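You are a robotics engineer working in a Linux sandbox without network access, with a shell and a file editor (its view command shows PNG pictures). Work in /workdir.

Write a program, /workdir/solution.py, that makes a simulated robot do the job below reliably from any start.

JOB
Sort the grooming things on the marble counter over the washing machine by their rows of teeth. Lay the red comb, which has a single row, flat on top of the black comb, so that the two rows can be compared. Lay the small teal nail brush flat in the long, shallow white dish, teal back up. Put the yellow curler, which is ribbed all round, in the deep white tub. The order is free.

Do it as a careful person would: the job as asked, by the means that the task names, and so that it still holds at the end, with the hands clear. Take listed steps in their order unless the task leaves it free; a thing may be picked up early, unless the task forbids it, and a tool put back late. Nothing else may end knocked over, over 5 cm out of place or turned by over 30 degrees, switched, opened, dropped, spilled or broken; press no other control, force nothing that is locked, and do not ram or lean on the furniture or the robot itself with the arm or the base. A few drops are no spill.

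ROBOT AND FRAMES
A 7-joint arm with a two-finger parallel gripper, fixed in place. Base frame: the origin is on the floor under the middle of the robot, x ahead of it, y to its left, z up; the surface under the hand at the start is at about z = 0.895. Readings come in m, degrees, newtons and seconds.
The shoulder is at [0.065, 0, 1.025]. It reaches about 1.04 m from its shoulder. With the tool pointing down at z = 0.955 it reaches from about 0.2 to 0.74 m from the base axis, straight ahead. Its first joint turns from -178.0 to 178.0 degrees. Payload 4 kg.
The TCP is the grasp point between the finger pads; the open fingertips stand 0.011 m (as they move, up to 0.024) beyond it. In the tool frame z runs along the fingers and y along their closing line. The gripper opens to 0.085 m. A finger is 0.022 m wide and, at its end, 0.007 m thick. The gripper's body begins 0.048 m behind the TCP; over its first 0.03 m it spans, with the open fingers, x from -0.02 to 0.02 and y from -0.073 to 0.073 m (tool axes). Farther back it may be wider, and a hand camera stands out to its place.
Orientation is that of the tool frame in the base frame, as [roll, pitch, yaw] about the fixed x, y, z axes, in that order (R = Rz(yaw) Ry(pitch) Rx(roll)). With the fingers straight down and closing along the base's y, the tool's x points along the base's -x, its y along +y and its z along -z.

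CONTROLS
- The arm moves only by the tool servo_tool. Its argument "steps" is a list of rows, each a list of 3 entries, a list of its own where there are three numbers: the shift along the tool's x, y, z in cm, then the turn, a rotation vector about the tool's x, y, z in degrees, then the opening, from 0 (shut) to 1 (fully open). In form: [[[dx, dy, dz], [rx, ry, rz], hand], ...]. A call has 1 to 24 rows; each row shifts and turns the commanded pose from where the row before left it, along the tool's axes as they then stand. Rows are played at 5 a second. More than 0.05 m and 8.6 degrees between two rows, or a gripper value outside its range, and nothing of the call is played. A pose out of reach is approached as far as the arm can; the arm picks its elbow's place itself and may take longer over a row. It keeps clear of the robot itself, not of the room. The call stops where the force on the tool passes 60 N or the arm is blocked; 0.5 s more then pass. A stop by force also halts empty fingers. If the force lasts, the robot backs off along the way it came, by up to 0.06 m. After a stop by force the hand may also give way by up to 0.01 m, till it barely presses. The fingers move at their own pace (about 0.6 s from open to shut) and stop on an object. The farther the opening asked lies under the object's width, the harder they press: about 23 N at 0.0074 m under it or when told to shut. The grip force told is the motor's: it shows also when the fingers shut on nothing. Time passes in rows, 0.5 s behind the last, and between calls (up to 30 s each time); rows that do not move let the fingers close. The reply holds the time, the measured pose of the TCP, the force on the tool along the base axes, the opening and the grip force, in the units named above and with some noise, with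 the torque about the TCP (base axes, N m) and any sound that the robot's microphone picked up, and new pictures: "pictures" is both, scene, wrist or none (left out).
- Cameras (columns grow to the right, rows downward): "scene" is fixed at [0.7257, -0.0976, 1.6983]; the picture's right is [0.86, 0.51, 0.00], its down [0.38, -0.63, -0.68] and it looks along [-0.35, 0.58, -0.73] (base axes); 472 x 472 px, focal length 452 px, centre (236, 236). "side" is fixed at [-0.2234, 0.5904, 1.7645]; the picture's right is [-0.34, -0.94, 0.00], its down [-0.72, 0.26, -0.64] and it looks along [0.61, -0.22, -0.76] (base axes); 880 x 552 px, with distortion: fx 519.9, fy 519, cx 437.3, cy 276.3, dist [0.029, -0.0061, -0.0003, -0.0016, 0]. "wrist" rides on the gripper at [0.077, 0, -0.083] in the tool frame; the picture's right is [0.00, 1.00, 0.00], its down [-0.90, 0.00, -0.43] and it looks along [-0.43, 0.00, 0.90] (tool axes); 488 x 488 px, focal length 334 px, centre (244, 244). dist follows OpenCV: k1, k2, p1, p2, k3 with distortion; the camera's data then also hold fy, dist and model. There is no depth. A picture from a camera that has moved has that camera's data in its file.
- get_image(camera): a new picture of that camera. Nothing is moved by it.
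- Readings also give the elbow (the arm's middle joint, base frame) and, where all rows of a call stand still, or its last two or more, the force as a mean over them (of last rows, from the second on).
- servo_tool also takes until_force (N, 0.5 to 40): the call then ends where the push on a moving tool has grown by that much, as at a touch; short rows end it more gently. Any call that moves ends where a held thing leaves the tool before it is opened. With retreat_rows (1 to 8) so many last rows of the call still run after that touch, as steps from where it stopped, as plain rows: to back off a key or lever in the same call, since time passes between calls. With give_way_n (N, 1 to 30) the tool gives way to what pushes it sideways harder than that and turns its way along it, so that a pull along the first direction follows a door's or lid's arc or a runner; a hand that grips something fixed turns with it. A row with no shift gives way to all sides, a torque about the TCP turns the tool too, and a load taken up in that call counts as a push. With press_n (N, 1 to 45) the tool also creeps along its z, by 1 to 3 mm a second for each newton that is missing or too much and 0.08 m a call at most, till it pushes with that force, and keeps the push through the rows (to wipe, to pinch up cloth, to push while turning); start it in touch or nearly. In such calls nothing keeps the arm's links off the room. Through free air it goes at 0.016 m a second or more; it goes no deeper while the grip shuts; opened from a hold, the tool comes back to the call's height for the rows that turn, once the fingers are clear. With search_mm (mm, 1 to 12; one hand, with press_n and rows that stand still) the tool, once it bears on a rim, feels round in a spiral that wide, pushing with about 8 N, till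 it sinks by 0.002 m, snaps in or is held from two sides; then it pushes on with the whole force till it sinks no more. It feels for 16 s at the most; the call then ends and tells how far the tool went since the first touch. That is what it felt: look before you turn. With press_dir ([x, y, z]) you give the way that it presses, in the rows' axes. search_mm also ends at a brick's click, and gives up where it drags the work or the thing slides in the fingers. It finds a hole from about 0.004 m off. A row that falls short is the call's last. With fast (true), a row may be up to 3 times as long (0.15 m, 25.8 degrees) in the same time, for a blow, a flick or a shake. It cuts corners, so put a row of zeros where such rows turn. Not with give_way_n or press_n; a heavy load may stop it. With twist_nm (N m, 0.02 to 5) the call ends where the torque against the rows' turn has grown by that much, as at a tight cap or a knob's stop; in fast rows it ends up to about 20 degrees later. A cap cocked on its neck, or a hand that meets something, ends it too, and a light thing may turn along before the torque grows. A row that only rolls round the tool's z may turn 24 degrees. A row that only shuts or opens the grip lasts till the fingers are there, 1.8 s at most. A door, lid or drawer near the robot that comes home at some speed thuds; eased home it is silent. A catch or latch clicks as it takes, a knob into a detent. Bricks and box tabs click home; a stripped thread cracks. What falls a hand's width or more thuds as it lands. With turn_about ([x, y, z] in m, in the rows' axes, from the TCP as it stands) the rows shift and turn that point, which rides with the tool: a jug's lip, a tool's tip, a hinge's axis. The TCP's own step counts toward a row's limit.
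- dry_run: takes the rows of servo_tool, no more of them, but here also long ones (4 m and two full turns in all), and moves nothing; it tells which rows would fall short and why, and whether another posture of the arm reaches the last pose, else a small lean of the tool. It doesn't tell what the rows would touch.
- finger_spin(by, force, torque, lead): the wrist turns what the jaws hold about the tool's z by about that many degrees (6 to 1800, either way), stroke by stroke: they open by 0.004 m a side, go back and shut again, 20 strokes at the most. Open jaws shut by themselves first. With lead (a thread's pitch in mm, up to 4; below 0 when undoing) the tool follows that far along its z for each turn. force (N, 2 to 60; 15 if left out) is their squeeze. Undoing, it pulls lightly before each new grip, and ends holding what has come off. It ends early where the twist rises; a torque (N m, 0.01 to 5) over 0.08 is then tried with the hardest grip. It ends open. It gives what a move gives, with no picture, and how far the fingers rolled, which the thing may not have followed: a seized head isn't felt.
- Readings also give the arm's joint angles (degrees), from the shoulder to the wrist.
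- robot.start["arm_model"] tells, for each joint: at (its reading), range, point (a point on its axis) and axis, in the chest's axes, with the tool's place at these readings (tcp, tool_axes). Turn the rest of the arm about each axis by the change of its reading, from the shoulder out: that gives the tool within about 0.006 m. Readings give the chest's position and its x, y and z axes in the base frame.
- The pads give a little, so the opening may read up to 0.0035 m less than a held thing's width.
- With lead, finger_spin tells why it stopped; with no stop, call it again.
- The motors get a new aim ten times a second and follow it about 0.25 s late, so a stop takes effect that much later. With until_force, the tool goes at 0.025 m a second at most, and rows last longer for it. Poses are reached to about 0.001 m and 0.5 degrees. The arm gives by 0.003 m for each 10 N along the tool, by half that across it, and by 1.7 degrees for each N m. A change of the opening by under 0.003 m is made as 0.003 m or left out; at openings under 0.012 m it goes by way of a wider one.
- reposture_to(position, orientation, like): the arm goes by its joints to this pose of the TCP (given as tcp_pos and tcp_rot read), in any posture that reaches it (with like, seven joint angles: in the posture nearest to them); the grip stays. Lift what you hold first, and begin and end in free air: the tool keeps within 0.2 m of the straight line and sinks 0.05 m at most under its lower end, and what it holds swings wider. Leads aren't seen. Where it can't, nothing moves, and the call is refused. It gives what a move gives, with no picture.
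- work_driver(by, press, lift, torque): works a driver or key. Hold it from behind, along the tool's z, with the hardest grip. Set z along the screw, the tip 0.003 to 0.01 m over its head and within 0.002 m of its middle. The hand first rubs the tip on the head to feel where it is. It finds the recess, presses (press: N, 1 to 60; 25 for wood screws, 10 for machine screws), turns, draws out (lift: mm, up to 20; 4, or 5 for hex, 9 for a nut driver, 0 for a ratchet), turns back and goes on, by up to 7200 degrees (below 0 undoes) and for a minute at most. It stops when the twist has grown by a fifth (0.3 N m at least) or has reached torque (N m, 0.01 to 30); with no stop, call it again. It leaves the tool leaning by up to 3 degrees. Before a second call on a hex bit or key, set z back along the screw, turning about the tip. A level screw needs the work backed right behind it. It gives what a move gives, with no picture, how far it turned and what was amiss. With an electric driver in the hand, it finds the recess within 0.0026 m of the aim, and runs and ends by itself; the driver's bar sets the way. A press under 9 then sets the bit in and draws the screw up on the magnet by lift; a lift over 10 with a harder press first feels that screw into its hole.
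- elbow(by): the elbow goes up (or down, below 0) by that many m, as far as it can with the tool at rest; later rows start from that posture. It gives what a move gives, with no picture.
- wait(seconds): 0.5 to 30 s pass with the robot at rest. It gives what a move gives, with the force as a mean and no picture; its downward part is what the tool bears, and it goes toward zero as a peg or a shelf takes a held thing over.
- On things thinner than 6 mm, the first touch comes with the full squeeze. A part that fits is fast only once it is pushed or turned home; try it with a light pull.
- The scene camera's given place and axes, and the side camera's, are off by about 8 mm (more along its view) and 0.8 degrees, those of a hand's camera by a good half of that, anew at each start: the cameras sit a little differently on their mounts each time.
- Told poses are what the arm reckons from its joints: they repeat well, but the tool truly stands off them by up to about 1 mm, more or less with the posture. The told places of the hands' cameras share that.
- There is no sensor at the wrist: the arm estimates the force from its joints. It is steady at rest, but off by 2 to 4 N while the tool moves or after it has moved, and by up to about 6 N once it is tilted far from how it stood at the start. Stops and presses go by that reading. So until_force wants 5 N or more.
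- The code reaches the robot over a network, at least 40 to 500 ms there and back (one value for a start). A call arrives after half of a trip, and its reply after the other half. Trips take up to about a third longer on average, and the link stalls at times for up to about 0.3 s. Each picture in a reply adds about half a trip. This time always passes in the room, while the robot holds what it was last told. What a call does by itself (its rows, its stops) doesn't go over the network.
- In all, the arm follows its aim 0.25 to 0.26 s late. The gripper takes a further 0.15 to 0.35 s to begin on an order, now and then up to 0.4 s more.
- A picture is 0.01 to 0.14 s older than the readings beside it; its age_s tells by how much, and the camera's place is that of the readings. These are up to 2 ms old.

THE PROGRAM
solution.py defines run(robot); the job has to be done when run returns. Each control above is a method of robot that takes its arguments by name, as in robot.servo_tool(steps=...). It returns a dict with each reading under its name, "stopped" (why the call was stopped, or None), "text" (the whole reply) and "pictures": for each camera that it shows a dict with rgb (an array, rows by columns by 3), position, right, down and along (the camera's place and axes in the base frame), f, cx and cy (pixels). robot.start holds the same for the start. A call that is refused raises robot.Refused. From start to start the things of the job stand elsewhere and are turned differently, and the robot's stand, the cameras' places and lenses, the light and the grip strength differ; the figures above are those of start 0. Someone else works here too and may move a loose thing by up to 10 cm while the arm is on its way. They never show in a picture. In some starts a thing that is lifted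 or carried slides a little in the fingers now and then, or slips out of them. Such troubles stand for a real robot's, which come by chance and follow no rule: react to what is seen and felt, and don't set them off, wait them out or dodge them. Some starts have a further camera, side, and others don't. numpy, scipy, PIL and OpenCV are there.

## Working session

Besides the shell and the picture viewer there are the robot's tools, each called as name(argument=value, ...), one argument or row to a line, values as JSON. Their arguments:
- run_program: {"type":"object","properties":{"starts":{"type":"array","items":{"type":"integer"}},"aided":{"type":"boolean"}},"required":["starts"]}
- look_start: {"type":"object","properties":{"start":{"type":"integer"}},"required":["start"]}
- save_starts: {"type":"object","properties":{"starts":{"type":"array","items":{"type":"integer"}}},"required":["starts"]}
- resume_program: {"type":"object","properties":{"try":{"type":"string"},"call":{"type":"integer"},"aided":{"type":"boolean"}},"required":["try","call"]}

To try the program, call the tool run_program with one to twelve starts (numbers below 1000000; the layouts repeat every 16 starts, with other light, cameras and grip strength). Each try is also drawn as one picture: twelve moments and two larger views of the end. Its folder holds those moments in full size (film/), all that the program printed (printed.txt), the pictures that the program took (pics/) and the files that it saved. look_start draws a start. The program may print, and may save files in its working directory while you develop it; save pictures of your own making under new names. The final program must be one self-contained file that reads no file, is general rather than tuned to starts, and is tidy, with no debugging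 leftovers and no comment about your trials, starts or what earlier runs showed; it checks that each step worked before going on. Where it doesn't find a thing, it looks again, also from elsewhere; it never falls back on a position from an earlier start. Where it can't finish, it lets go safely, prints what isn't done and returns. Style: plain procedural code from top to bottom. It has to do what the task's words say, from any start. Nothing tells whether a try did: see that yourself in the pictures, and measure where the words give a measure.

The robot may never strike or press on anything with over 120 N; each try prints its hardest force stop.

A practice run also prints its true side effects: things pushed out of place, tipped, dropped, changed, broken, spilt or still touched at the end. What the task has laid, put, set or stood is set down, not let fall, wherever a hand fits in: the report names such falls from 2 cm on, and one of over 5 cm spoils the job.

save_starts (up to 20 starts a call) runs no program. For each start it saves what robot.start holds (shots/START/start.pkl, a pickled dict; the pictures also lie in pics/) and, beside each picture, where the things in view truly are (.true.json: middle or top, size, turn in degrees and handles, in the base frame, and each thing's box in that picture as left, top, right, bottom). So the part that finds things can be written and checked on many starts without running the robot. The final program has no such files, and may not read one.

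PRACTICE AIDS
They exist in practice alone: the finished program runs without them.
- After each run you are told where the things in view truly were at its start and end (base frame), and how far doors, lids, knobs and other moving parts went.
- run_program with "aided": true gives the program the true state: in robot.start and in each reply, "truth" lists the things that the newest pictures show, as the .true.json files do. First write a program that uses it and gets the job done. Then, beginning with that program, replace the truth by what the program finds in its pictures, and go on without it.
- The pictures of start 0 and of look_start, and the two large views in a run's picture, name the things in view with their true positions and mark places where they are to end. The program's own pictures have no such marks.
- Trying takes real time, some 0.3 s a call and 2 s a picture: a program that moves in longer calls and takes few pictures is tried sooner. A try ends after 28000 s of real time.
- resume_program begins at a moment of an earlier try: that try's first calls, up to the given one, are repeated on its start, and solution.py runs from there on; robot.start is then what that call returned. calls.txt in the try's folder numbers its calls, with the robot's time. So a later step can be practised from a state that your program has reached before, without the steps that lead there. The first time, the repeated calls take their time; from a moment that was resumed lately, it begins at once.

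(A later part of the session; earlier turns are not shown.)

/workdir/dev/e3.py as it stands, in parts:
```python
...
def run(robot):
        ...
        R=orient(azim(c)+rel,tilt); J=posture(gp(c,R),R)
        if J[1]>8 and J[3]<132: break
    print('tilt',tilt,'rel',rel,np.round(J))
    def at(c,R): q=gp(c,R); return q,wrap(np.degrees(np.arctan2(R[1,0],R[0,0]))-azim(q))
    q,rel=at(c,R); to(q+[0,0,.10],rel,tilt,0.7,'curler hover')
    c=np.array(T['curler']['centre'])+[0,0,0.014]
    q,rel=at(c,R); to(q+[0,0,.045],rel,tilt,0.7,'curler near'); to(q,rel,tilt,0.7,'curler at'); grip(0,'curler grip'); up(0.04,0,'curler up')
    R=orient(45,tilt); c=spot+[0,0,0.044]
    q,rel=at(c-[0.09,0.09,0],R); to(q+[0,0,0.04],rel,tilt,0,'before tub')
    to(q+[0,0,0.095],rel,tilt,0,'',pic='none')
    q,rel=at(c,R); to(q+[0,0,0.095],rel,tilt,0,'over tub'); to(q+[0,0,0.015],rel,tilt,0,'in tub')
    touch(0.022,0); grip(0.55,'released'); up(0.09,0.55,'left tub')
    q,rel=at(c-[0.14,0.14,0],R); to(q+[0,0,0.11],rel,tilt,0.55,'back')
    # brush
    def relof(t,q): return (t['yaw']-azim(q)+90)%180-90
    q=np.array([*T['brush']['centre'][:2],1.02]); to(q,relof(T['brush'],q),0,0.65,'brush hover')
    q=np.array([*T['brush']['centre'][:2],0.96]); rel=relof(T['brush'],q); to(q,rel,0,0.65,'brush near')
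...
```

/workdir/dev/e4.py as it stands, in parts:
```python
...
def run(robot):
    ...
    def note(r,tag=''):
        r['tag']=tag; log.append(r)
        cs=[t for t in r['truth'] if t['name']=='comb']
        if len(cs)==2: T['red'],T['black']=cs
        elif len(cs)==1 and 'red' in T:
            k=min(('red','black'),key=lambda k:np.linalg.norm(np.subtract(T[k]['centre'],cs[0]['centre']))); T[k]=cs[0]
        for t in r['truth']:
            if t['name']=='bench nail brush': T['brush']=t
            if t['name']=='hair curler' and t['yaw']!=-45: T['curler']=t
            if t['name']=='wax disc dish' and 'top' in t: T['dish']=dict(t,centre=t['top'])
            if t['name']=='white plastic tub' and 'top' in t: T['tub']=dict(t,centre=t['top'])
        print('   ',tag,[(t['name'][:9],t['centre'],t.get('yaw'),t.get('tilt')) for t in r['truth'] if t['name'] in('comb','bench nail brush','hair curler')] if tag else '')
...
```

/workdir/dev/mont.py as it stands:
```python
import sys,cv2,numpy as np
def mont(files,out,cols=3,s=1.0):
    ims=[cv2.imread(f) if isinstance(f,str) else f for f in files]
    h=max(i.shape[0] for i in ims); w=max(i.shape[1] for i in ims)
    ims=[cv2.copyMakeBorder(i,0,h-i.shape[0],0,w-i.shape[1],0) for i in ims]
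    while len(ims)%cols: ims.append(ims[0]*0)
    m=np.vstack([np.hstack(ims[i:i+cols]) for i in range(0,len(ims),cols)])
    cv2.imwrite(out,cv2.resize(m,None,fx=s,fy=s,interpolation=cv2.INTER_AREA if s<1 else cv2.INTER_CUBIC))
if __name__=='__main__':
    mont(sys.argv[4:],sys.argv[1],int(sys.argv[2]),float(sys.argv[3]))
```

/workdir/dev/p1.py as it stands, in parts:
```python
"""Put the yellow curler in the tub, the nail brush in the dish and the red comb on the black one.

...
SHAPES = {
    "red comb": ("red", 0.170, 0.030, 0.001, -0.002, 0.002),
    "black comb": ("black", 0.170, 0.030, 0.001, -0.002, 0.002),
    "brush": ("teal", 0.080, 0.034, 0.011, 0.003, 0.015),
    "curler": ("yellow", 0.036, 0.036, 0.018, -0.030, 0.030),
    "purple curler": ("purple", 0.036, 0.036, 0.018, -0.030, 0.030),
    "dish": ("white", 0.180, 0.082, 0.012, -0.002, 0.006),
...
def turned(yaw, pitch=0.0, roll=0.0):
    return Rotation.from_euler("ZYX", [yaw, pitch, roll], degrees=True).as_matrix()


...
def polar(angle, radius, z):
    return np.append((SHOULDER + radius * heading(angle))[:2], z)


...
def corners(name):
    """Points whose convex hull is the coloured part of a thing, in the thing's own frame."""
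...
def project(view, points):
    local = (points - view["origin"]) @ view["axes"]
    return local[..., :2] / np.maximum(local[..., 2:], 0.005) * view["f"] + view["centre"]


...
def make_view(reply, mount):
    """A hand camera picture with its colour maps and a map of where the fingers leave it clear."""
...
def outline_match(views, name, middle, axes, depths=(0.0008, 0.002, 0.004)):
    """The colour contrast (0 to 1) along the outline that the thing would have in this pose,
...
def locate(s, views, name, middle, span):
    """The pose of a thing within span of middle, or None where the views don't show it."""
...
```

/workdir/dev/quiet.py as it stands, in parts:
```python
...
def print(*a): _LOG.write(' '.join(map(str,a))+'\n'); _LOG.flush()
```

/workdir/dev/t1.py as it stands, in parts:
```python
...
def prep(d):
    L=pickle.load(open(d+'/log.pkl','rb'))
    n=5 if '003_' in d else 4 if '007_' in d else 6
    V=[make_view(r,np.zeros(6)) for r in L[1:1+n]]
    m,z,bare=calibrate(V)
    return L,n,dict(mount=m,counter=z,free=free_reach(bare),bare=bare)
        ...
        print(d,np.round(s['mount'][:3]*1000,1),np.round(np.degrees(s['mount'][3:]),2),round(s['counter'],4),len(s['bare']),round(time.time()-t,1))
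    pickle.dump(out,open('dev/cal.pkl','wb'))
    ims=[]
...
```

View /tmp/m.png

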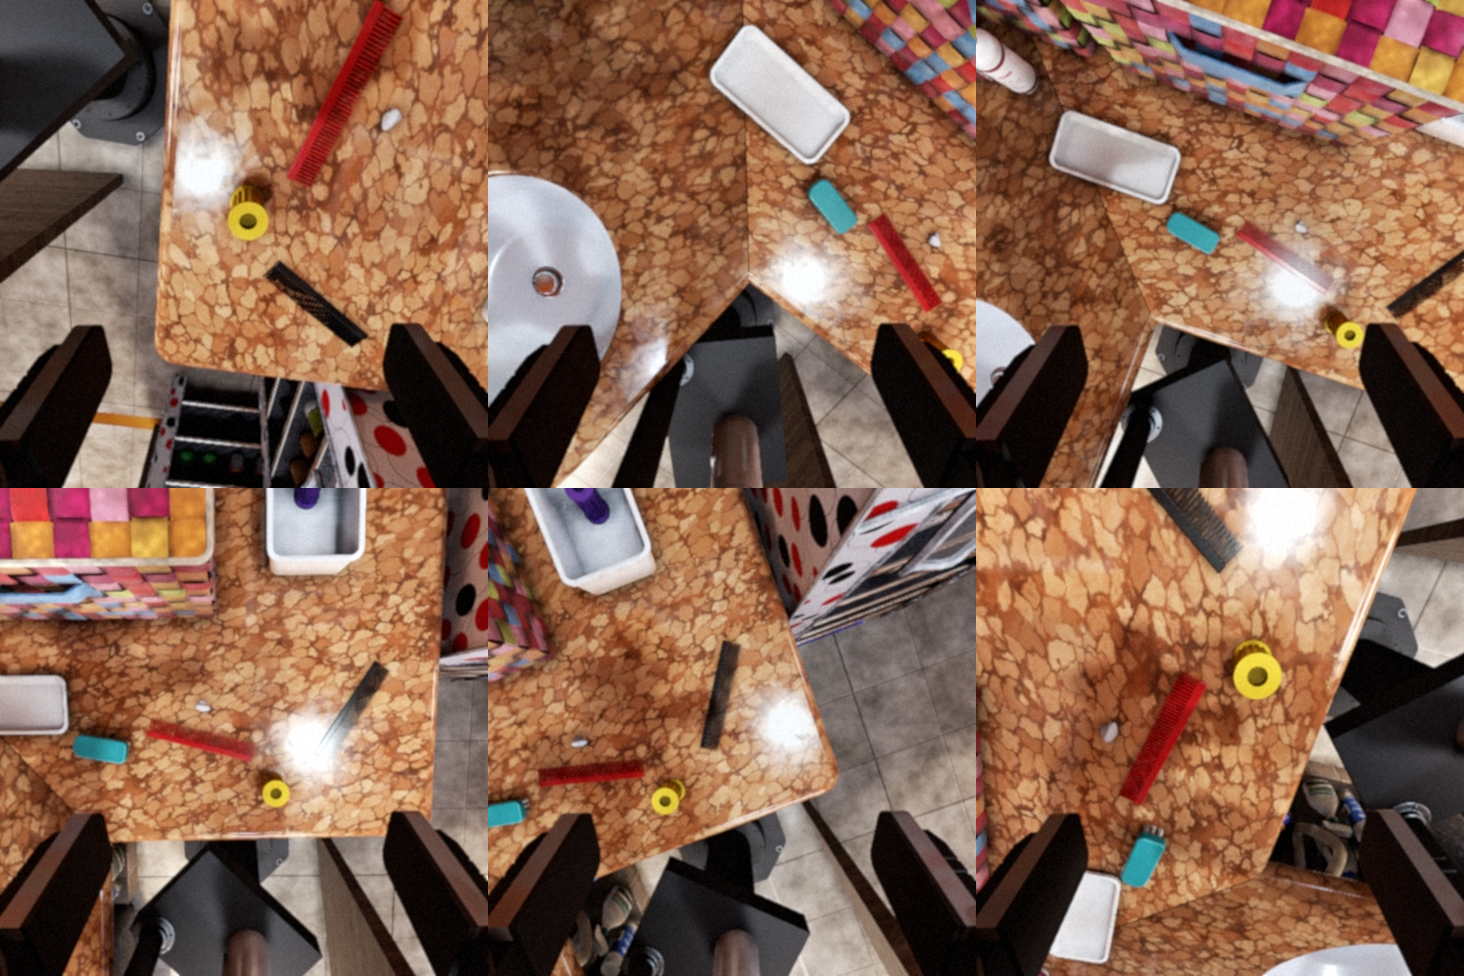

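```bash
cd /workdir; cat > dev/t2.py <<'E'
import sys,pickle,time,numpy as np,cv2,glob
sys.path.insert(0,'dev')
from p1 import *
from mont import mont
C=pickle.load(open('dev/cal.pkl','rb'))
def truths(L):
    T={}; out=[]
    for r in L:
        cs=[t for t in r['truth'] if t['name']=='comb']
        if len(cs)==2: T['red comb'],T['black comb']=cs
        elif len(cs)==1 and 'red comb' in T:
            k=min(('red comb','black comb'),key=lambda k:np.linalg.norm(np.subtract(T[k]['centre'],cs[0]['centre']))); T[k]=cs[0]
        for t in r['truth']:
            if t['name']=='bench nail brush': T['brush']=t
            if t['name']=='hair curler' and t['yaw']!=-45: T['curler']=t
            if t['name']=='hair curler' and t['yaw']==-45: T['purple curler']=t
            if t['name']=='wax disc dish' and 'top' in t: T['dish']=dict(t,centre=np.add(t['top'],[0,0,0.002]))
            if t['name']=='white plastic tub' and 'top' in t: T['tub']=dict(t,centre=np.add(t['top'],[0,0,0.035]),yaw=t['yaw']+90)
        out.append(dict(T))
    return out
def err(th,t,name):
    if th is None: return 'None'
    d=(th['at']-t['centre'])@turned(t['yaw'])*1000
    dy=(th['yaw']-t['yaw']+90)%180-90
    return f"d{np.round(d,1)} y{0 if 'curler' in name else dy:.1f} r{th['roll']} m{th['match']:.2f} s{th['sight']:.1f} sc{th.get('score',0):.2f}"
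if __name__=='__main__':
  for d,(n,s) in C.items():
    L=pickle.load(open(d+'/log.pkl','rb')); T=truths(L)[n]
    s['counter']=0.895
    V=[make_view(r,s['mount']) for r in L[1:1+n]]
    print(d)
    for name in sys.argv[1:]:
        t=time.time()
        th=locate(s,V,name,polar(50,0.5,0),0.45)
        print('   ',name,err(th,T[name],name) if name in T else None,round(time.time()-t,1))
E
python dev/t2.py "red comb" "black comb" brush curler dish tub
```

```text
runs/003_start1
    red comb d[ 2.   2.4 -0.2] y0.8 r0 m0.58 s4.8 sc0.87 0.7
    black comb d[ 1.7  1.1 -1.5] y-0.5 r0 m0.56 s4.9 sc0.78 0.7
    brush d[-1.5 -2.4 -0.4] y-1.3 r0 m0.69 s3.0 sc0.90 1.0
    curler d[ 2.4 -1.4  4.3] y0.0 r0 m0.55 s4.7 sc0.57 0.4
    dish d[ 7.9 -1.3  6.2] y1.5 r0 m0.52 s2.7 sc0.89 0.7
    tub d[-10.5   0.7   2.8] y0.4 r0 m0.38 s1.4 sc0.71 0.6
runs/003_start12
    red comb d[ 0.5  0.2 -1.4] y-0.1 r0 m0.65 s3.9 sc0.74 0.7
    black comb d[-0.9 -0.6 -1.2] y-0.2 r0 m0.61 s3.9 sc0.80 0.7
    brush d[-1.   0.9 -0.2] y-0.6 r0 m0.83 s2.0 sc0.92 1.0
    curler d[0.3 1.  1.8] y0.0 r0 m0.59 s5.0 sc0.53 0.4
    dish d[-4.   4.   4.3] y-0.1 r0 m0.52 s3.0 sc0.83 0.7
    tub d[-17.5   3.8   1.5] y0.4 r0 m0.41 s1.4 sc0.65 0.6
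runs/003_start15
    red comb d[-0.3 -1.2 -0.4] y-0.2 r0 m0.48 s4.8 sc0.74 0.7
    black comb d[ 0.5 -0.7 -2.6] y-0.2 r0 m0.42 s4.4 sc0.62 0.7
    brush d[-0.   0.1 -0.9] y1.9 r0 m0.57 s2.0 sc0.89 1.0
    curler d[0.7 0.6 3.9] y0.0 r0 m0.60 s4.0 sc0.63 0.4
    dish d[-3.7  3.3 -0.6] y0.7 r0 m0.48 s3.0 sc0.91 0.6
    tub d[-8.8 -0.5  4. ] y5.1 r0 m0.25 s2.0 sc0.50 0.6
runs/003_start2
    red comb d[ 1.1  0.9 -1.8] y-0.2 r0 m0.64 s3.3 sc0.80 0.6
    black comb d[ 0.8  0.5 -1.6] y0.6 r0 m0.52 s4.9 sc0.79 0.7
    brush d[-2.4  0.  -1.6] y1.2 r0 m0.70 s2.0 sc0.91 0.9
    curler d[0.1 0.  4.1] y0.0 r0 m0.62 s4.0 sc0.65 0.5
    dish d[-5.9 -3.4 -1.3] y0.1 r0 m0.46 s2.4 sc0.51 0.6
    tub d[-253.5  441.    -2.2] y-72.5 r0 m0.16 s1.0 sc0.57 0.6
runs/003_start5
    red comb d[ 1.3  2.  -0.8] y-0.3 r0 m0.72 s4.0 sc0.77 0.6
    black comb d[ 1.7  1.  -3.3] y0.2 r0 m0.48 s3.3 sc0.64 0.6
    brush d[-0.4  1.4 -0.6] y0.4 r0 m0.74 s2.0 sc0.92 1.0
    curler d[ 1.  -0.6  1.3] y0.0 r0 m0.62 s4.0 sc0.68 0.4
    dish d[ 3.5 -3.8  0.1] y0.1 r0 m0.48 s3.0 sc0.89 0.6
    tub d[-23.1  11.4  -1.8] y89.1 r0 m0.28 s2.0 sc0.48 0.6
runs/003_start9
    red comb d[ 0.4 -1.8  1.5] y-0.6 r0 m0.65 s4.0 sc0.75 0.6
    black comb d[-0.2 -0.3  1.5] y-0.6 r0 m0.44 s4.3 sc0.71 0.6
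    brush d[1.2 1.3 0.6] y0.3 r0 m0.81 s3.0 sc0.91 1.0
    curler d[ 1.4 -0.7  3.2] y0.0 r0 m0.71 s4.6 sc0.63 0.4
    dish d[1.  2.6 5.4] y0.2 r0 m0.46 s2.0 sc0.85 0.6
    tub d[-20.3   6.6   2.4] y1.5 r0 m0.31 s0.5 sc0.86 0.6
runs/005_start0
    red comb d[ 1.3 -0.2 -2. ] y0.4 r0 m0.62 s6.0 sc0.81 0.7
    black comb d[ 4.8 -0.3 -0.1] y-0.2 r0 m0.40 s3.6 sc0.67 0.6
    brush d[ 1.3 -0.7 -0.7] y0.1 r0 m0.81 s4.6 sc0.93 1.1
    curler d[-0.4 -0.6  3.7] y0.0 r0 m0.60 s4.7 sc0.69 0.4
    dish d[-6.4  6.2  0.2] y0.2 r0 m0.41 s3.1 sc0.77 0.6
    tub d[-21.9   1.4  12.1] y0.9 r0 m0.40 s1.3 sc0.66 0.6
runs/006_start19
    red comb d[-1.7 -0.3 -1.5] y-0.1 r0 m0.69 s5.6 sc0.85 0.7
    black comb d[ 2.  -0.2 -2.9] y0.6 r0 m0.59 s5.5 sc0.78 0.7
    brush d[ 0.7 -0.5 -1.1] y-0.3 r0 m0.78 s3.0 sc0.85 1.0
    curler d[-0.5 -2.1  1. ] y0.0 r0 m0.65 s4.0 sc0.63 0.4
    dish d[3.2 2.2 1.9] y-0.1 r0 m0.49 s2.6 sc0.86 0.6
    tub d[-24.2   4.   -0.6] y0.5 r0 m0.42 s1.1 sc0.81 0.6
runs/006_start20
    red comb d[-0.8  1.2 -1.3] y-0.0 r0 m0.63 s5.2 sc0.78 0.7
    black comb d[ 0.2 -1.6 -0.5] y0.1 r0 m0.59 s4.9 sc0.78 0.6
    brush d[ 0.2 -0.3 -0.4] y-0.1 r0 m0.83 s4.0 sc0.93 1.0
    curler d[-0.7 -1.3  3.8] y0.0 r0 m0.60 s5.0 sc0.59 0.4
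    dish d[-2.4  4.1  0.6] y-0.0 r0 m0.51 s3.0 sc0.87 0.6
    tub d[3.6 3.5 2.1] y-0.2 r0 m0.41 s2.1 sc0.57 0.6
runs/006_start22
    red comb d[-0.6  0.1 -2.5] y-0.8 r0 m0.55 s4.7 sc0.74 0.7
    black comb d[-0.5  1.  -3. ] y-0.8 r0 m0.52 s4.4 sc0.76 0.7
    brush d[-1.1  0.6 -1.5] y-0.2 r0 m0.77 s3.0 sc0.92 1.0
    curler d[-0.5 -0.2  2.5] y0.0 r0 m0.58 s2.8 sc0.56 0.3
    dish d[ 2.7 -5.9 -0.6] y0.0 r0 m0.44 s4.2 sc0.91 0.7
    tub d[-14.2   4.7   2.5] y0.1 r0 m0.46 s1.5 sc0.56 0.6
runs/006_start23
    red comb d[-1.5  1.6  1. ] y-0.5 r0 m0.63 s5.5 sc0.77 0.7
    black comb d[ 1.2 -2.2 -1.7] y-0.5 r0 m0.41 s5.1 sc0.63 0.7
    brush d[ 1.   1.9 -0.9] y0.5 r0 m0.67 s3.9 sc0.93 1.1
    curler d[-2.5  1.8  4.9] y0.0 r0 m0.63 s3.6 sc0.54 0.4
    dish d[ 5.3 -3.7 -0.6] y0.2 r0 m0.44 s3.5 sc0.84 0.7
    tub d[-20.1   6.1   2.2] y0.5 r0 m0.47 s1.3 sc0.69 0.6
runs/006_start24
    red comb d[ 0.3  1.4 -1.4] y0.3 r0 m0.64 s4.0 sc0.80 0.7
    black comb d[ 0.2 -1.5 -0.6] y0.1 r0 m0.54 s2.6 sc0.72 0.7
    brush d[-0.2  0.6 -1.5] y-0.1 r0 m0.79 s4.5 sc0.92 1.1
    curler d[-0.2 -0.7  1.7] y0.0 r0 m0.67 s4.0 sc0.71 0.4
    dish d[3.6 2.7 1.5] y-0.2 r0 m0.47 s2.7 sc0.88 0.7
    tub d[-24.6   4.2   0. ] y0.4 r0 m0.40 s1.0 sc0.79 0.6
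runs/006_start25
    red comb d[2.  0.1 0.7] y-0.3 r0 m0.67 s4.9 sc0.82 0.7
    black comb d[-2.5 -1.3  0.1] y-0.3 r0 m0.42 s4.4 sc0.66 0.7
    brush d[-0.9  1.1 -0.8] y0.7 r0 m0.77 s4.0 sc0.92 1.1
    curler d[1.2 1.2 3.4] y0.0 r0 m0.69 s4.8 sc0.63 0.5
    dish d[-3.6  3.9  0.1] y0.7 r0 m0.47 s3.0 sc0.89 0.7
    tub d[-22.3   5.4   0.8] y1.4 r0 m0.39 s1.0 sc0.78 0.7
runs/006_start26
    red comb d[-0.9  1.7 -2.1] y-0.4 r0 m0.61 s5.0 sc0.75 0.7
    black comb d[-0.5 -0.6 -2.6] y0.5 r0 m0.58 s4.5 sc0.74 0.7
    brush d[-0.2  0.6 -1.4] y-0.4 r0 m0.75 s3.0 sc0.91 1.1
    curler d[ 0.7 -1.   3. ] y0.0 r0 m0.65 s4.0 sc0.72 0.4
    dish d[-3.1  3.6 -0.4] y0.2 r0 m0.45 s3.6 sc0.93 0.7
    tub d[-5.  -3.9 -0.6] y-0.1 r0 m0.35 s1.6 sc0.64 0.7
runs/006_start27
    red comb d[-1.6  0.4 -2.8] y0.6 r0 m0.61 s4.0 sc0.81 0.7
    black comb d[ 1.5 -0.4 -2.8] y0.5 r0 m0.64 s5.5 sc0.85 0.7
    brush d[-1.3 -0.3 -2.1] y-0.9 r0 m0.79 s3.6 sc0.92 1.1
    curler d[ 1.2 -0.8  2.2] y0.0 r0 m0.69 s4.0 sc0.76 0.4
    dish d[-3.4  4.7  2.9] y0.3 r0 m0.50 s4.0 sc0.82 0.7
    tub d[-10.8   3.3   0.1] y0.3 r0 m0.37 s1.6 sc0.48 0.7
runs/006_start29
    red comb d[ 3.   0.9 -0.5] y0.3 r0 m0.66 s2.5 sc0.75 0.7
    black comb d[-1.  -3.4  0.9] y-0.6 r0 m0.39 s3.6 sc0.49 0.7
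    brush d[-0.2 -0.5 -2.5] y-1.2 r0 m0.63 s4.9 sc0.94 1.2
    curler d[-0.8  0.9  3.3] y0.0 r0 m0.62 s4.8 sc0.64 0.6
    dish d[-3.6 -3.9  1. ] y0.3 r0 m0.42 s3.7 sc0.87 0.7
    tub d[-547.    40.4   -0.8] y68.1 r0 m0.18 s0.5 sc0.51 0.6
runs/006_start30
    red comb d[ 1.7  0.8 -0.4] y0.3 r0 m0.61 s4.0 sc0.80 0.7
    black comb d[0.7 0.  0.4] y-0.3 r0 m0.49 s4.8 sc0.74 0.7
    brush d[ 1.6 -0.7 -1.6] y0.4 r0 m0.75 s3.0 sc0.86 1.1
    curler d[-0.   0.7  2.1] y0.0 r0 m0.64 s5.6 sc0.65 0.5
    dish d[-5.  -4.3 -0.9] y0.3 r0 m0.52 s2.5 sc0.59 0.7
    tub d[-14.8  -3.7  -3.9] y-0.1 r0 m0.34 s2.1 sc0.55 0.7
runs/007_start29
    red comb d[ 3.5  0.8 -4.9] y-0.2 r0 m0.74 s1.5 sc0.81 0.6
    black comb d[ 1.9 -2.7 -1.4] y-0.7 r0 m0.40 s2.8 sc0.48 0.7
    brush d[ 0.7 -0.6 -6.7] y-0.7 r0 m0.70 s3.6 sc0.92 1.1
    curler d[-0.8  0.8 -0.8] y0.0 r0 m0.61 s3.8 sc0.71 0.4
    dish d[-4.6  2.5  1.7] y0.2 r0 m0.56 s2.8 sc0.89 0.7
    tub d[-3.9  3.1 -0.4] y-0.3 r0 m0.41 s1.0 sc0.43 0.6
```

```bash
cd /workdir; cat > dev/t3.py <<'E'
import sys
sys.path.insert(0,'dev')
from t2 import *
def draw(im,view,name,at,yaw,roll=0,col=(0,255,0),k=1):
    P=project(view,corners(name)@turned(yaw,0,roll).T+at)
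    h=cv2.convexHull(((P+0.5)*k-0.5).astype(np.float32))
    cv2.polylines(im,[(h*16).astype(np.int32)],True,col,1,cv2.LINE_AA,4)
def crop(r,view,name,things,half=90,k=2,key=None):
    im=r['pictures']['wrist']['rgb'][...,::-1].copy() if key is None else cv2.cvtColor((view[key]*view['clear']*255).astype(np.uint8),cv2.COLOR_GRAY2BGR)
    im=cv2.resize(im,None,fx=k,fy=k,interpolation=cv2.INTER_CUBIC)
    for (at,yaw,roll),col in zip(things,[(0,255,0),(255,0,255)]): draw(im,view,name,at,yaw,roll,col,k)
    c=np.clip(project(view,np.array(things[0][0])),half,488-half).astype(int)*k
    return im[c[1]-half*k:c[1]+half*k,c[0]-half*k:c[0]+half*k]
if __name__=='__main__':
  ims=[]
  for d in ['runs/005_start0','runs/006_start20','runs/006_start26','runs/006_start29']:
    n,s=C[d]; L=pickle.load(open(d+'/log.pkl','rb')); TT=truths(L)
    for name,i in [('dish',2),('dish',3),('tub',4),('tub',5)]:
        v=make_view(L[i],s['mount']); t=TT[n][name]
        ims.append(crop(L[i],v,name,[(np.array(t['centre']),t['yaw'],0)],half=90,k=2))
  mont(ims,'/tmp/m.png',4,1)
E
python dev/t3.py
```

```text
(no output)
```

View /tmp/m.png

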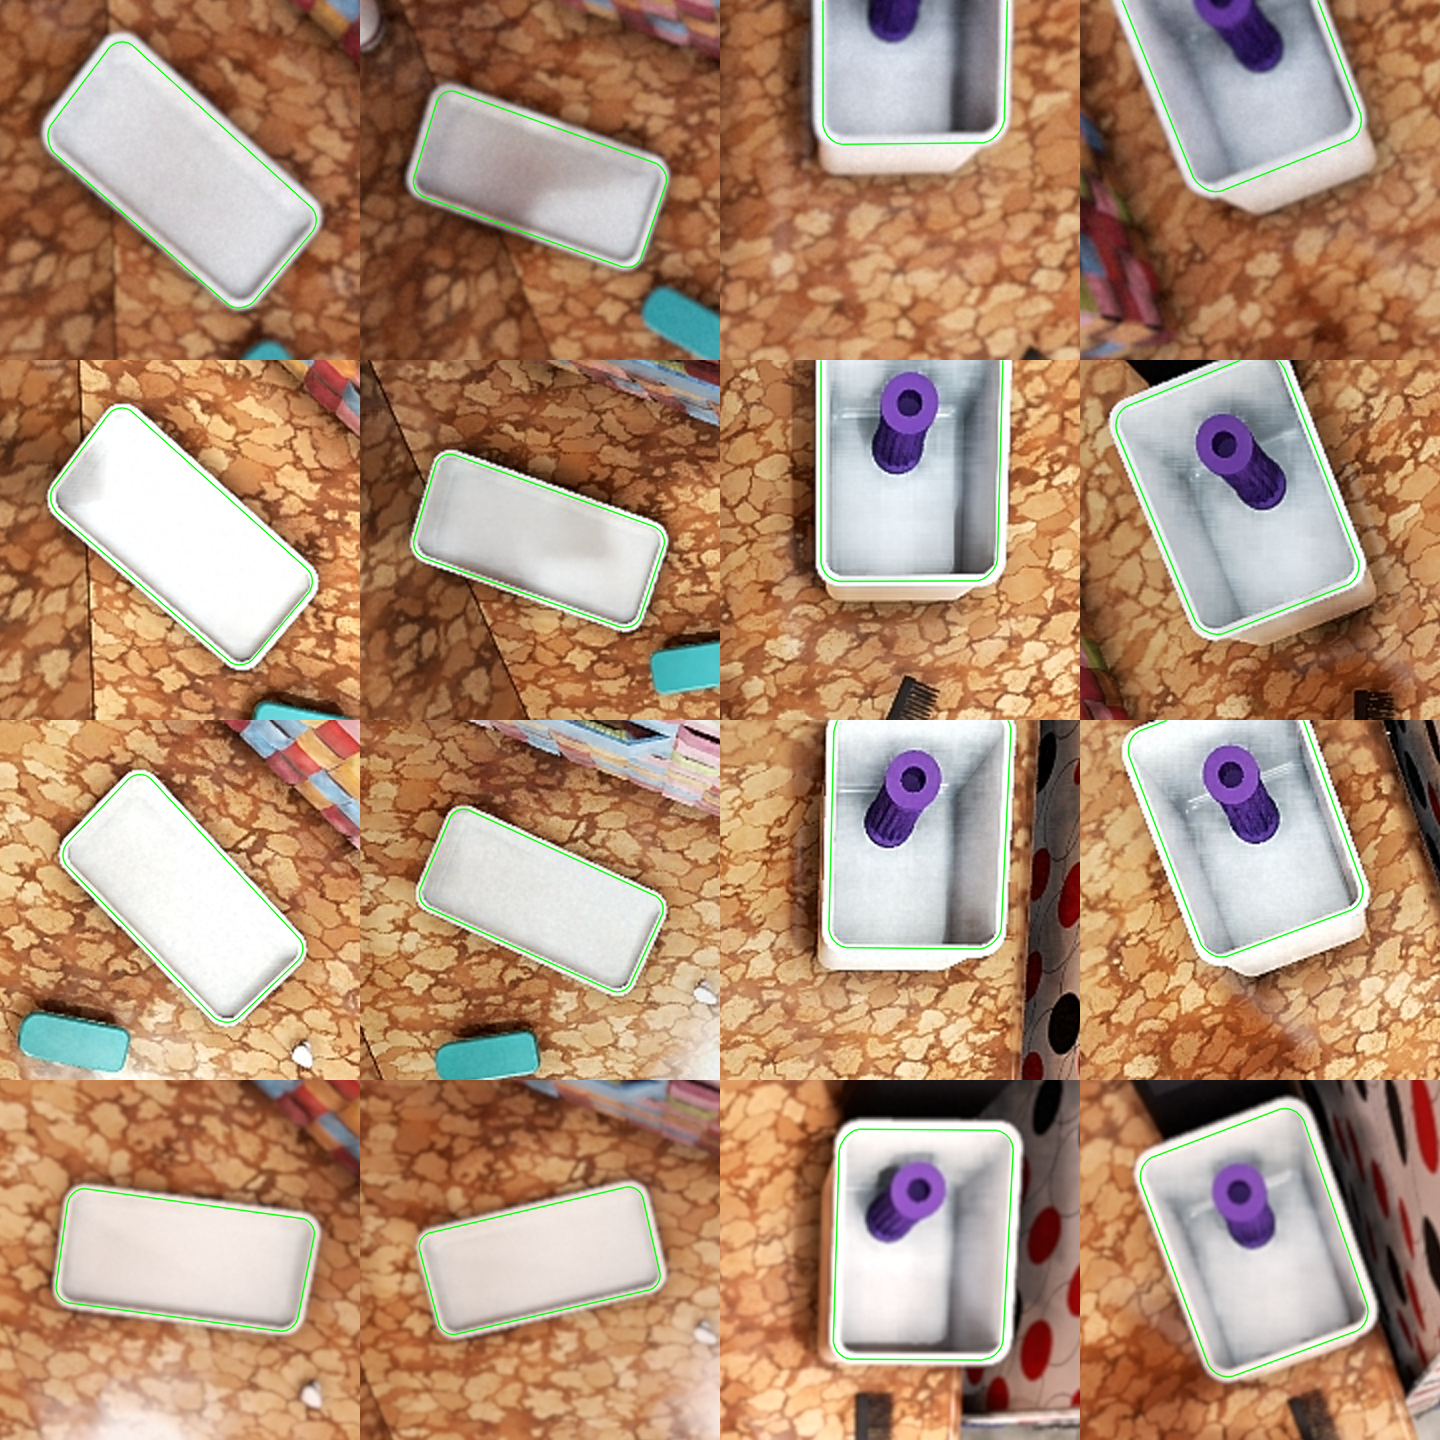

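```bash
cd /workdir; cat > dev/t4.py <<'E'
import sys
sys.path.insert(0,'dev')
from t2 import *
import p1
D=[]
for d,(n,s) in C.items():
    if '007' in d or '003' in d: continue
    L=pickle.load(open(d+'/log.pkl','rb')); T=truths(L)[n]
    D.append(([make_view(r,s['mount']) for r in L[1:1+n]],T))
for name,x0 in [('dish',[0.188,0.09,0.012,-0.002,0.006]),('tub',[0.158,0.123,0.014,-0.039,0.039]),('brush',[0.080, 0.034, 0.011, 0.003, 0.015]),('curler',[0.036, 0.036, 0.018, -0.030, 0.030]),('red comb',[0.170, 0.030, 0.001, -0.002, 0.002]),('black comb',[0.170, 0.030, 0.001, -0.002, 0.002]),('purple curler',[0.036, 0.036, 0.018, -0.030, 0.030])]:
    col=SHAPES[name][0]
    def f(x):
        SHAPES[name]=(col,*(x0+x*0.002))
        return -np.mean([outline_match(V,name,np.array(T[name]['centre']),turned(T[name]['yaw']))[0] for V,T in D if name in T])
    r=minimize(f,np.zeros(5),method='Nelder-Mead',options=dict(initial_simplex=np.vstack([np.zeros(5),np.eye(5)]),xatol=0.05,fatol=0.001))
    print(name,np.round(x0+r.x*0.002,4),r.fun,f(np.zeros(5)))
print(D[1][1]['purple curler'],D[1][1]['tub'])
E
python dev/t4.py
```

```text
dish [0.1879 0.09   0.0169 0.0032 0.0055] -0.8135142922401428 -0.7144832
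tub [0.1896 0.1253 0.0396 0.0383 0.0403] -0.5168223977088928 -0.22577597
brush [0.0782 0.0329 0.0121 0.0044 0.0137] -0.811012327671051 -0.7057345
curler [ 0.0378  0.0386  0.0191 -0.0295  0.0307] -0.6455469727516174 -0.5620337
red comb [ 0.1679  0.0294  0.0053  0.0002 -0.0002] -0.6109539270401001 -0.56226385
black comb [ 0.1672  0.0275  0.0044 -0.0004 -0.0004] -0.5979399681091309 -0.442103
purple curler [ 0.0349  0.0357  0.018  -0.0281  0.0321] -0.7124114036560059 -0.6847018Traceback (most recent call last):
  File "/workdir/dev/t4.py", line 17, in <module>
    print(D[1][1]['purple curler'],D[1][1]['tub'])
          ~~~~~~~^^^^^^^^^^^^^^^^^
KeyError: 'purple curler'
```

```bash
cd /workdir; cat > dev/t5.py <<'E'
import sys
sys.path.insert(0,'dev')
from t3 import *
SHAPES['tub']=("white",0.158,0.123,0.016,-0.039,0.039)
ims=[]
for d in ['runs/005_start0','runs/006_start20','runs/006_start26','runs/006_start29','runs/006_start23','runs/006_start27']:
    n,s=C[d]; L=pickle.load(open(d+'/log.pkl','rb')); TT=truths(L)
    tags=[r['tag'] for r in L]
    for name,i in [('tub',5),('tub',tags.index('before tub'))]:
        v=make_view(L[i],s['mount']); t=TT[n][name]
        for key in (None,'white'):
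            im=crop(L[i],v,name,[(np.array(t['centre']),t['yaw'],0)],half=244,k=1,key=key)
            ims.append(im[:330])
mont(ims,'/tmp/m.png',4,0.75)
E
python dev/t5.py
```

```text
(no output)
```

View /tmp/m.png

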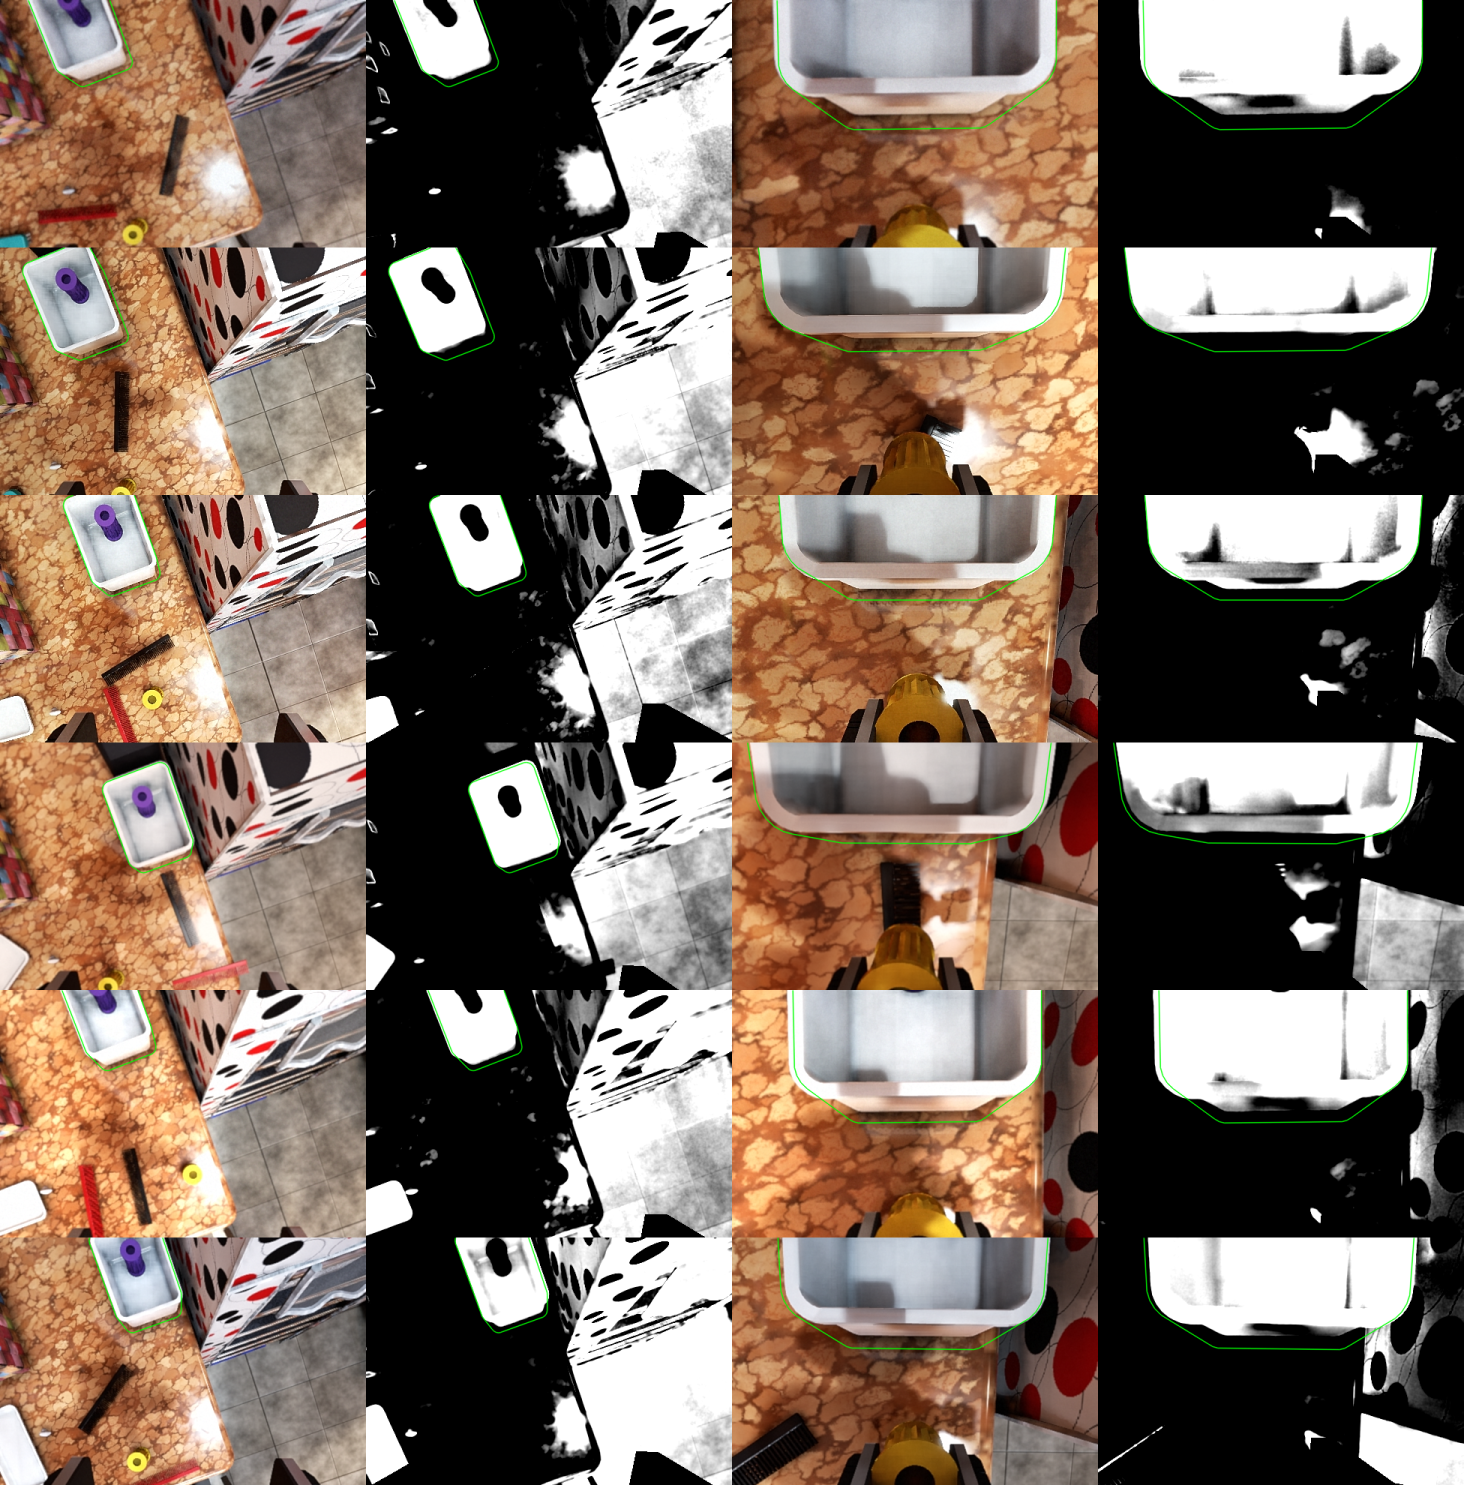

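```bash
cd /workdir; cat dev/e4.py | sed -n 1,200p | grep -n "" | sed -n 28,75p; python - <<'E'
import pickle
L=pickle.load(open('runs/005_start0/log.pkl','rb'))
am=L[0]['arm_model']
print([j['range'] for j in am['joints']] if 'joints' in am else am)
print(L[3]["joints allow a turn about the tool's z of"])
E
```

```text
28:    def up(dz,hand,tag):
29:        p,R=pose(ST['r']); note(go(robot,[(p+[0,0,dz],R)]*2,hand,'wrist',step=0.015),tag)
30:    note(robot.start)
31:    p=polar(45,0.40,1.18)
32:    repo(robot,p,orient(145)); to(p,100,0,1.0)
33:    for i in range(3):
34:        r=robot.wait(seconds=0.5); print(r['tcp_pos'],r['tcp_rot'],r['force'])
35:    for az,r,z,rel1,t1 in [(65,0.50,1.33,0,20),(45,0.50,1.33,0,20),(40,0.44,1.15,-70,0)]:
36:        to(polar(az,r,z),rel1,t1,1.0)
37:
38:    def looks(c,yaw,tag):
39:        c=np.array(c); rel=(yaw-azim(c)+90)%180-90
40:        to([c[0],c[1],1.08],S['rel'],0,0.7,'',pic='none')
41:        to([c[0],c[1],1.05],rel+(50 if rel<0 else -50),0,0.7,tag+' a')
42:        to([c[0],c[1],1.02],rel,0,0.7,tag+' b'); to([c[0],c[1],0.975],rel,0,0.7,tag+' c')
43:        to([c[0],c[1],1.05],rel,0,0.7,'',pic='none')
44:    def quarter(g0,g1,phi,t0,t1,hand,rel_hand,w,depth,tag):
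45:        """g0: grip point before, g1: after"""
46:        def at(g,t,dz=0,back=0):
47:            R=orient(phi,t); q=np.array(g)-R[:,2]*(tip(w)-depth+back)+[0,0,dz]; return q,wrap(phi-azim(q))
48:        q,rel=at(g0,t0,0.07); to(q,rel,t0,hand,tag+' hover')
49:        q,rel=at(g0,t0); to(q,rel,t0,hand,tag+' at'); grip(0,tag+' grip'); up(0.03,0,'')
50:        q,rel=at(g1,t1,0.02); to(q,rel,t1,0,tag+' turned'); q,rel=at(g1,t1,0.008); to(q,rel,t1,0,'',pic='none')
51:        touch(0.012,0); grip(rel_hand,tag+' released'); up(0.08,rel_hand,tag+' left')
52:    c=np.array(T['curler']['centre']); phi=azim(c)+80; d=np.array([np.cos(np.radians(phi)),np.sin(np.radians(phi)),0])
53:    quarter([c[0],c[1],Z+0.045],np.array([c[0],c[1],Z+0.018])+0.015*d,phi,55,-35,0.7,0.6,0.036,0.008,'cdown')
54:    c=np.array(T['curler']['centre']); looks(c,phi,'clying'); c=np.array(T['curler']['centre'])
55:    quarter(c+0.015*d,[c[0],c[1],Z+0.045],phi,-35,55,0.7,0.6,0.036,0.008,'cup')
56:    c=np.array(T['curler']['centre']); looks(c,phi,'cstand')
57:    # brush to a free spot
58:    def relof(t,q): return (t['yaw']-azim(q)+90)%180-90
59:    q=np.array([*T['brush']['centre'][:2],1.02]); to(q,relof(T['brush'],q),0,0.65,'brush hover')
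60:    q=np.array([*T['brush']['centre'][:2],0.96]); rel=relof(T['brush'],q); to(q,rel,0,0.65,'brush near')
61:    q[2]=Z+0.013+tip(0.034); to(q,rel,0,0.65,'',pic='none'); grip(0,'brush grip'); up(0.025,0,'brush up')
62:    h=q[2]; q=polar(66,0.40,h+0.025); to(q,0,0,0,'',pic='none'); q[2]=h+0.008; to(q,0,0,0,'',pic='none'); touch(0.012,0); grip(0.55,'released'); up(0.09,0.55,'left')
63:    phi=66-90
64:    for k,(t0,t1) in enumerate([(-35,45),(-40,50),(50,-40),(45,-35)]):
65:        c=np.array(T['brush']['centre']); d=np.array([np.cos(np.radians(phi)),np.sin(np.radians(phi)),0])
66:        off=[np.array([0,0,0.006]),-0.006*d,np.array([0,0,-0.004]),-0.006*d][k]
67:        off1=[-0.006*d,np.array([0,0,-0.004]),-0.006*d,np.array([0,0,0.006])][k]
68:        quarter(c+off,np.array([c[0],c[1],Z+0.017])+off1,phi,t0,t1,1.0,1.0,0.08,0.004,f'b{k}')
69:        looks(T['brush']['centre'],66,f'bstate{k}')
70:    # wrist limit
71:    q=polar(45,0.45,1.05)
72:    for rel in (120,165,180,195):
73:        r=to(q,rel,0,1.0,'',pic='none'); print('rel',rel,r['joint angles'],r['elbow'],r['stopped'])
74:    pickle.dump(log,open('log.pkl','wb'))
{'at': [86.76, 7.22, 2.19, 77.0, -0.29, 95.7, 95.44], 'range': [[-175.0, 175.0], [-126.0, 126.0], [-175.0, 175.0], [2.0, 145.0], [-175.0, 175.0], [-117.0, 117.0], [-175.0, 175.0]], 'point': [[0.06, 0.0, -0.1284], [0.0654, -0.0003, 0.0], [0.0732, 0.0257, 0.2087], [0.0684, 0.0527, 0.4174], [0.0815, 0.2598, 0.4384], [0.0912, 0.3647, 0.4491], [0.091, 0.365, 0.2816]], 'axis': [[0.0, 0.0, 1.0], [-0.9984, 0.0565, 0.0], [-0.0071, -0.1255, -0.9921], [-0.9955, 0.0943, -0.0048], [-0.0933, -0.9905, -0.1008], [-0.9956, 0.0938, 0.0003], [0.0001, -0.0015, 1.0]], 'slides': [False, False, False, False, False, False, False], 'tcp': [0.091, 0.3652, 0.1396], 'tool_axes':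 [[-1.0, -0.0011, 0.0001], [-0.0011, 1.0, 0.0015], [-0.0001, 0.0015, -1.0]]}
[180.0, -180.0]
```

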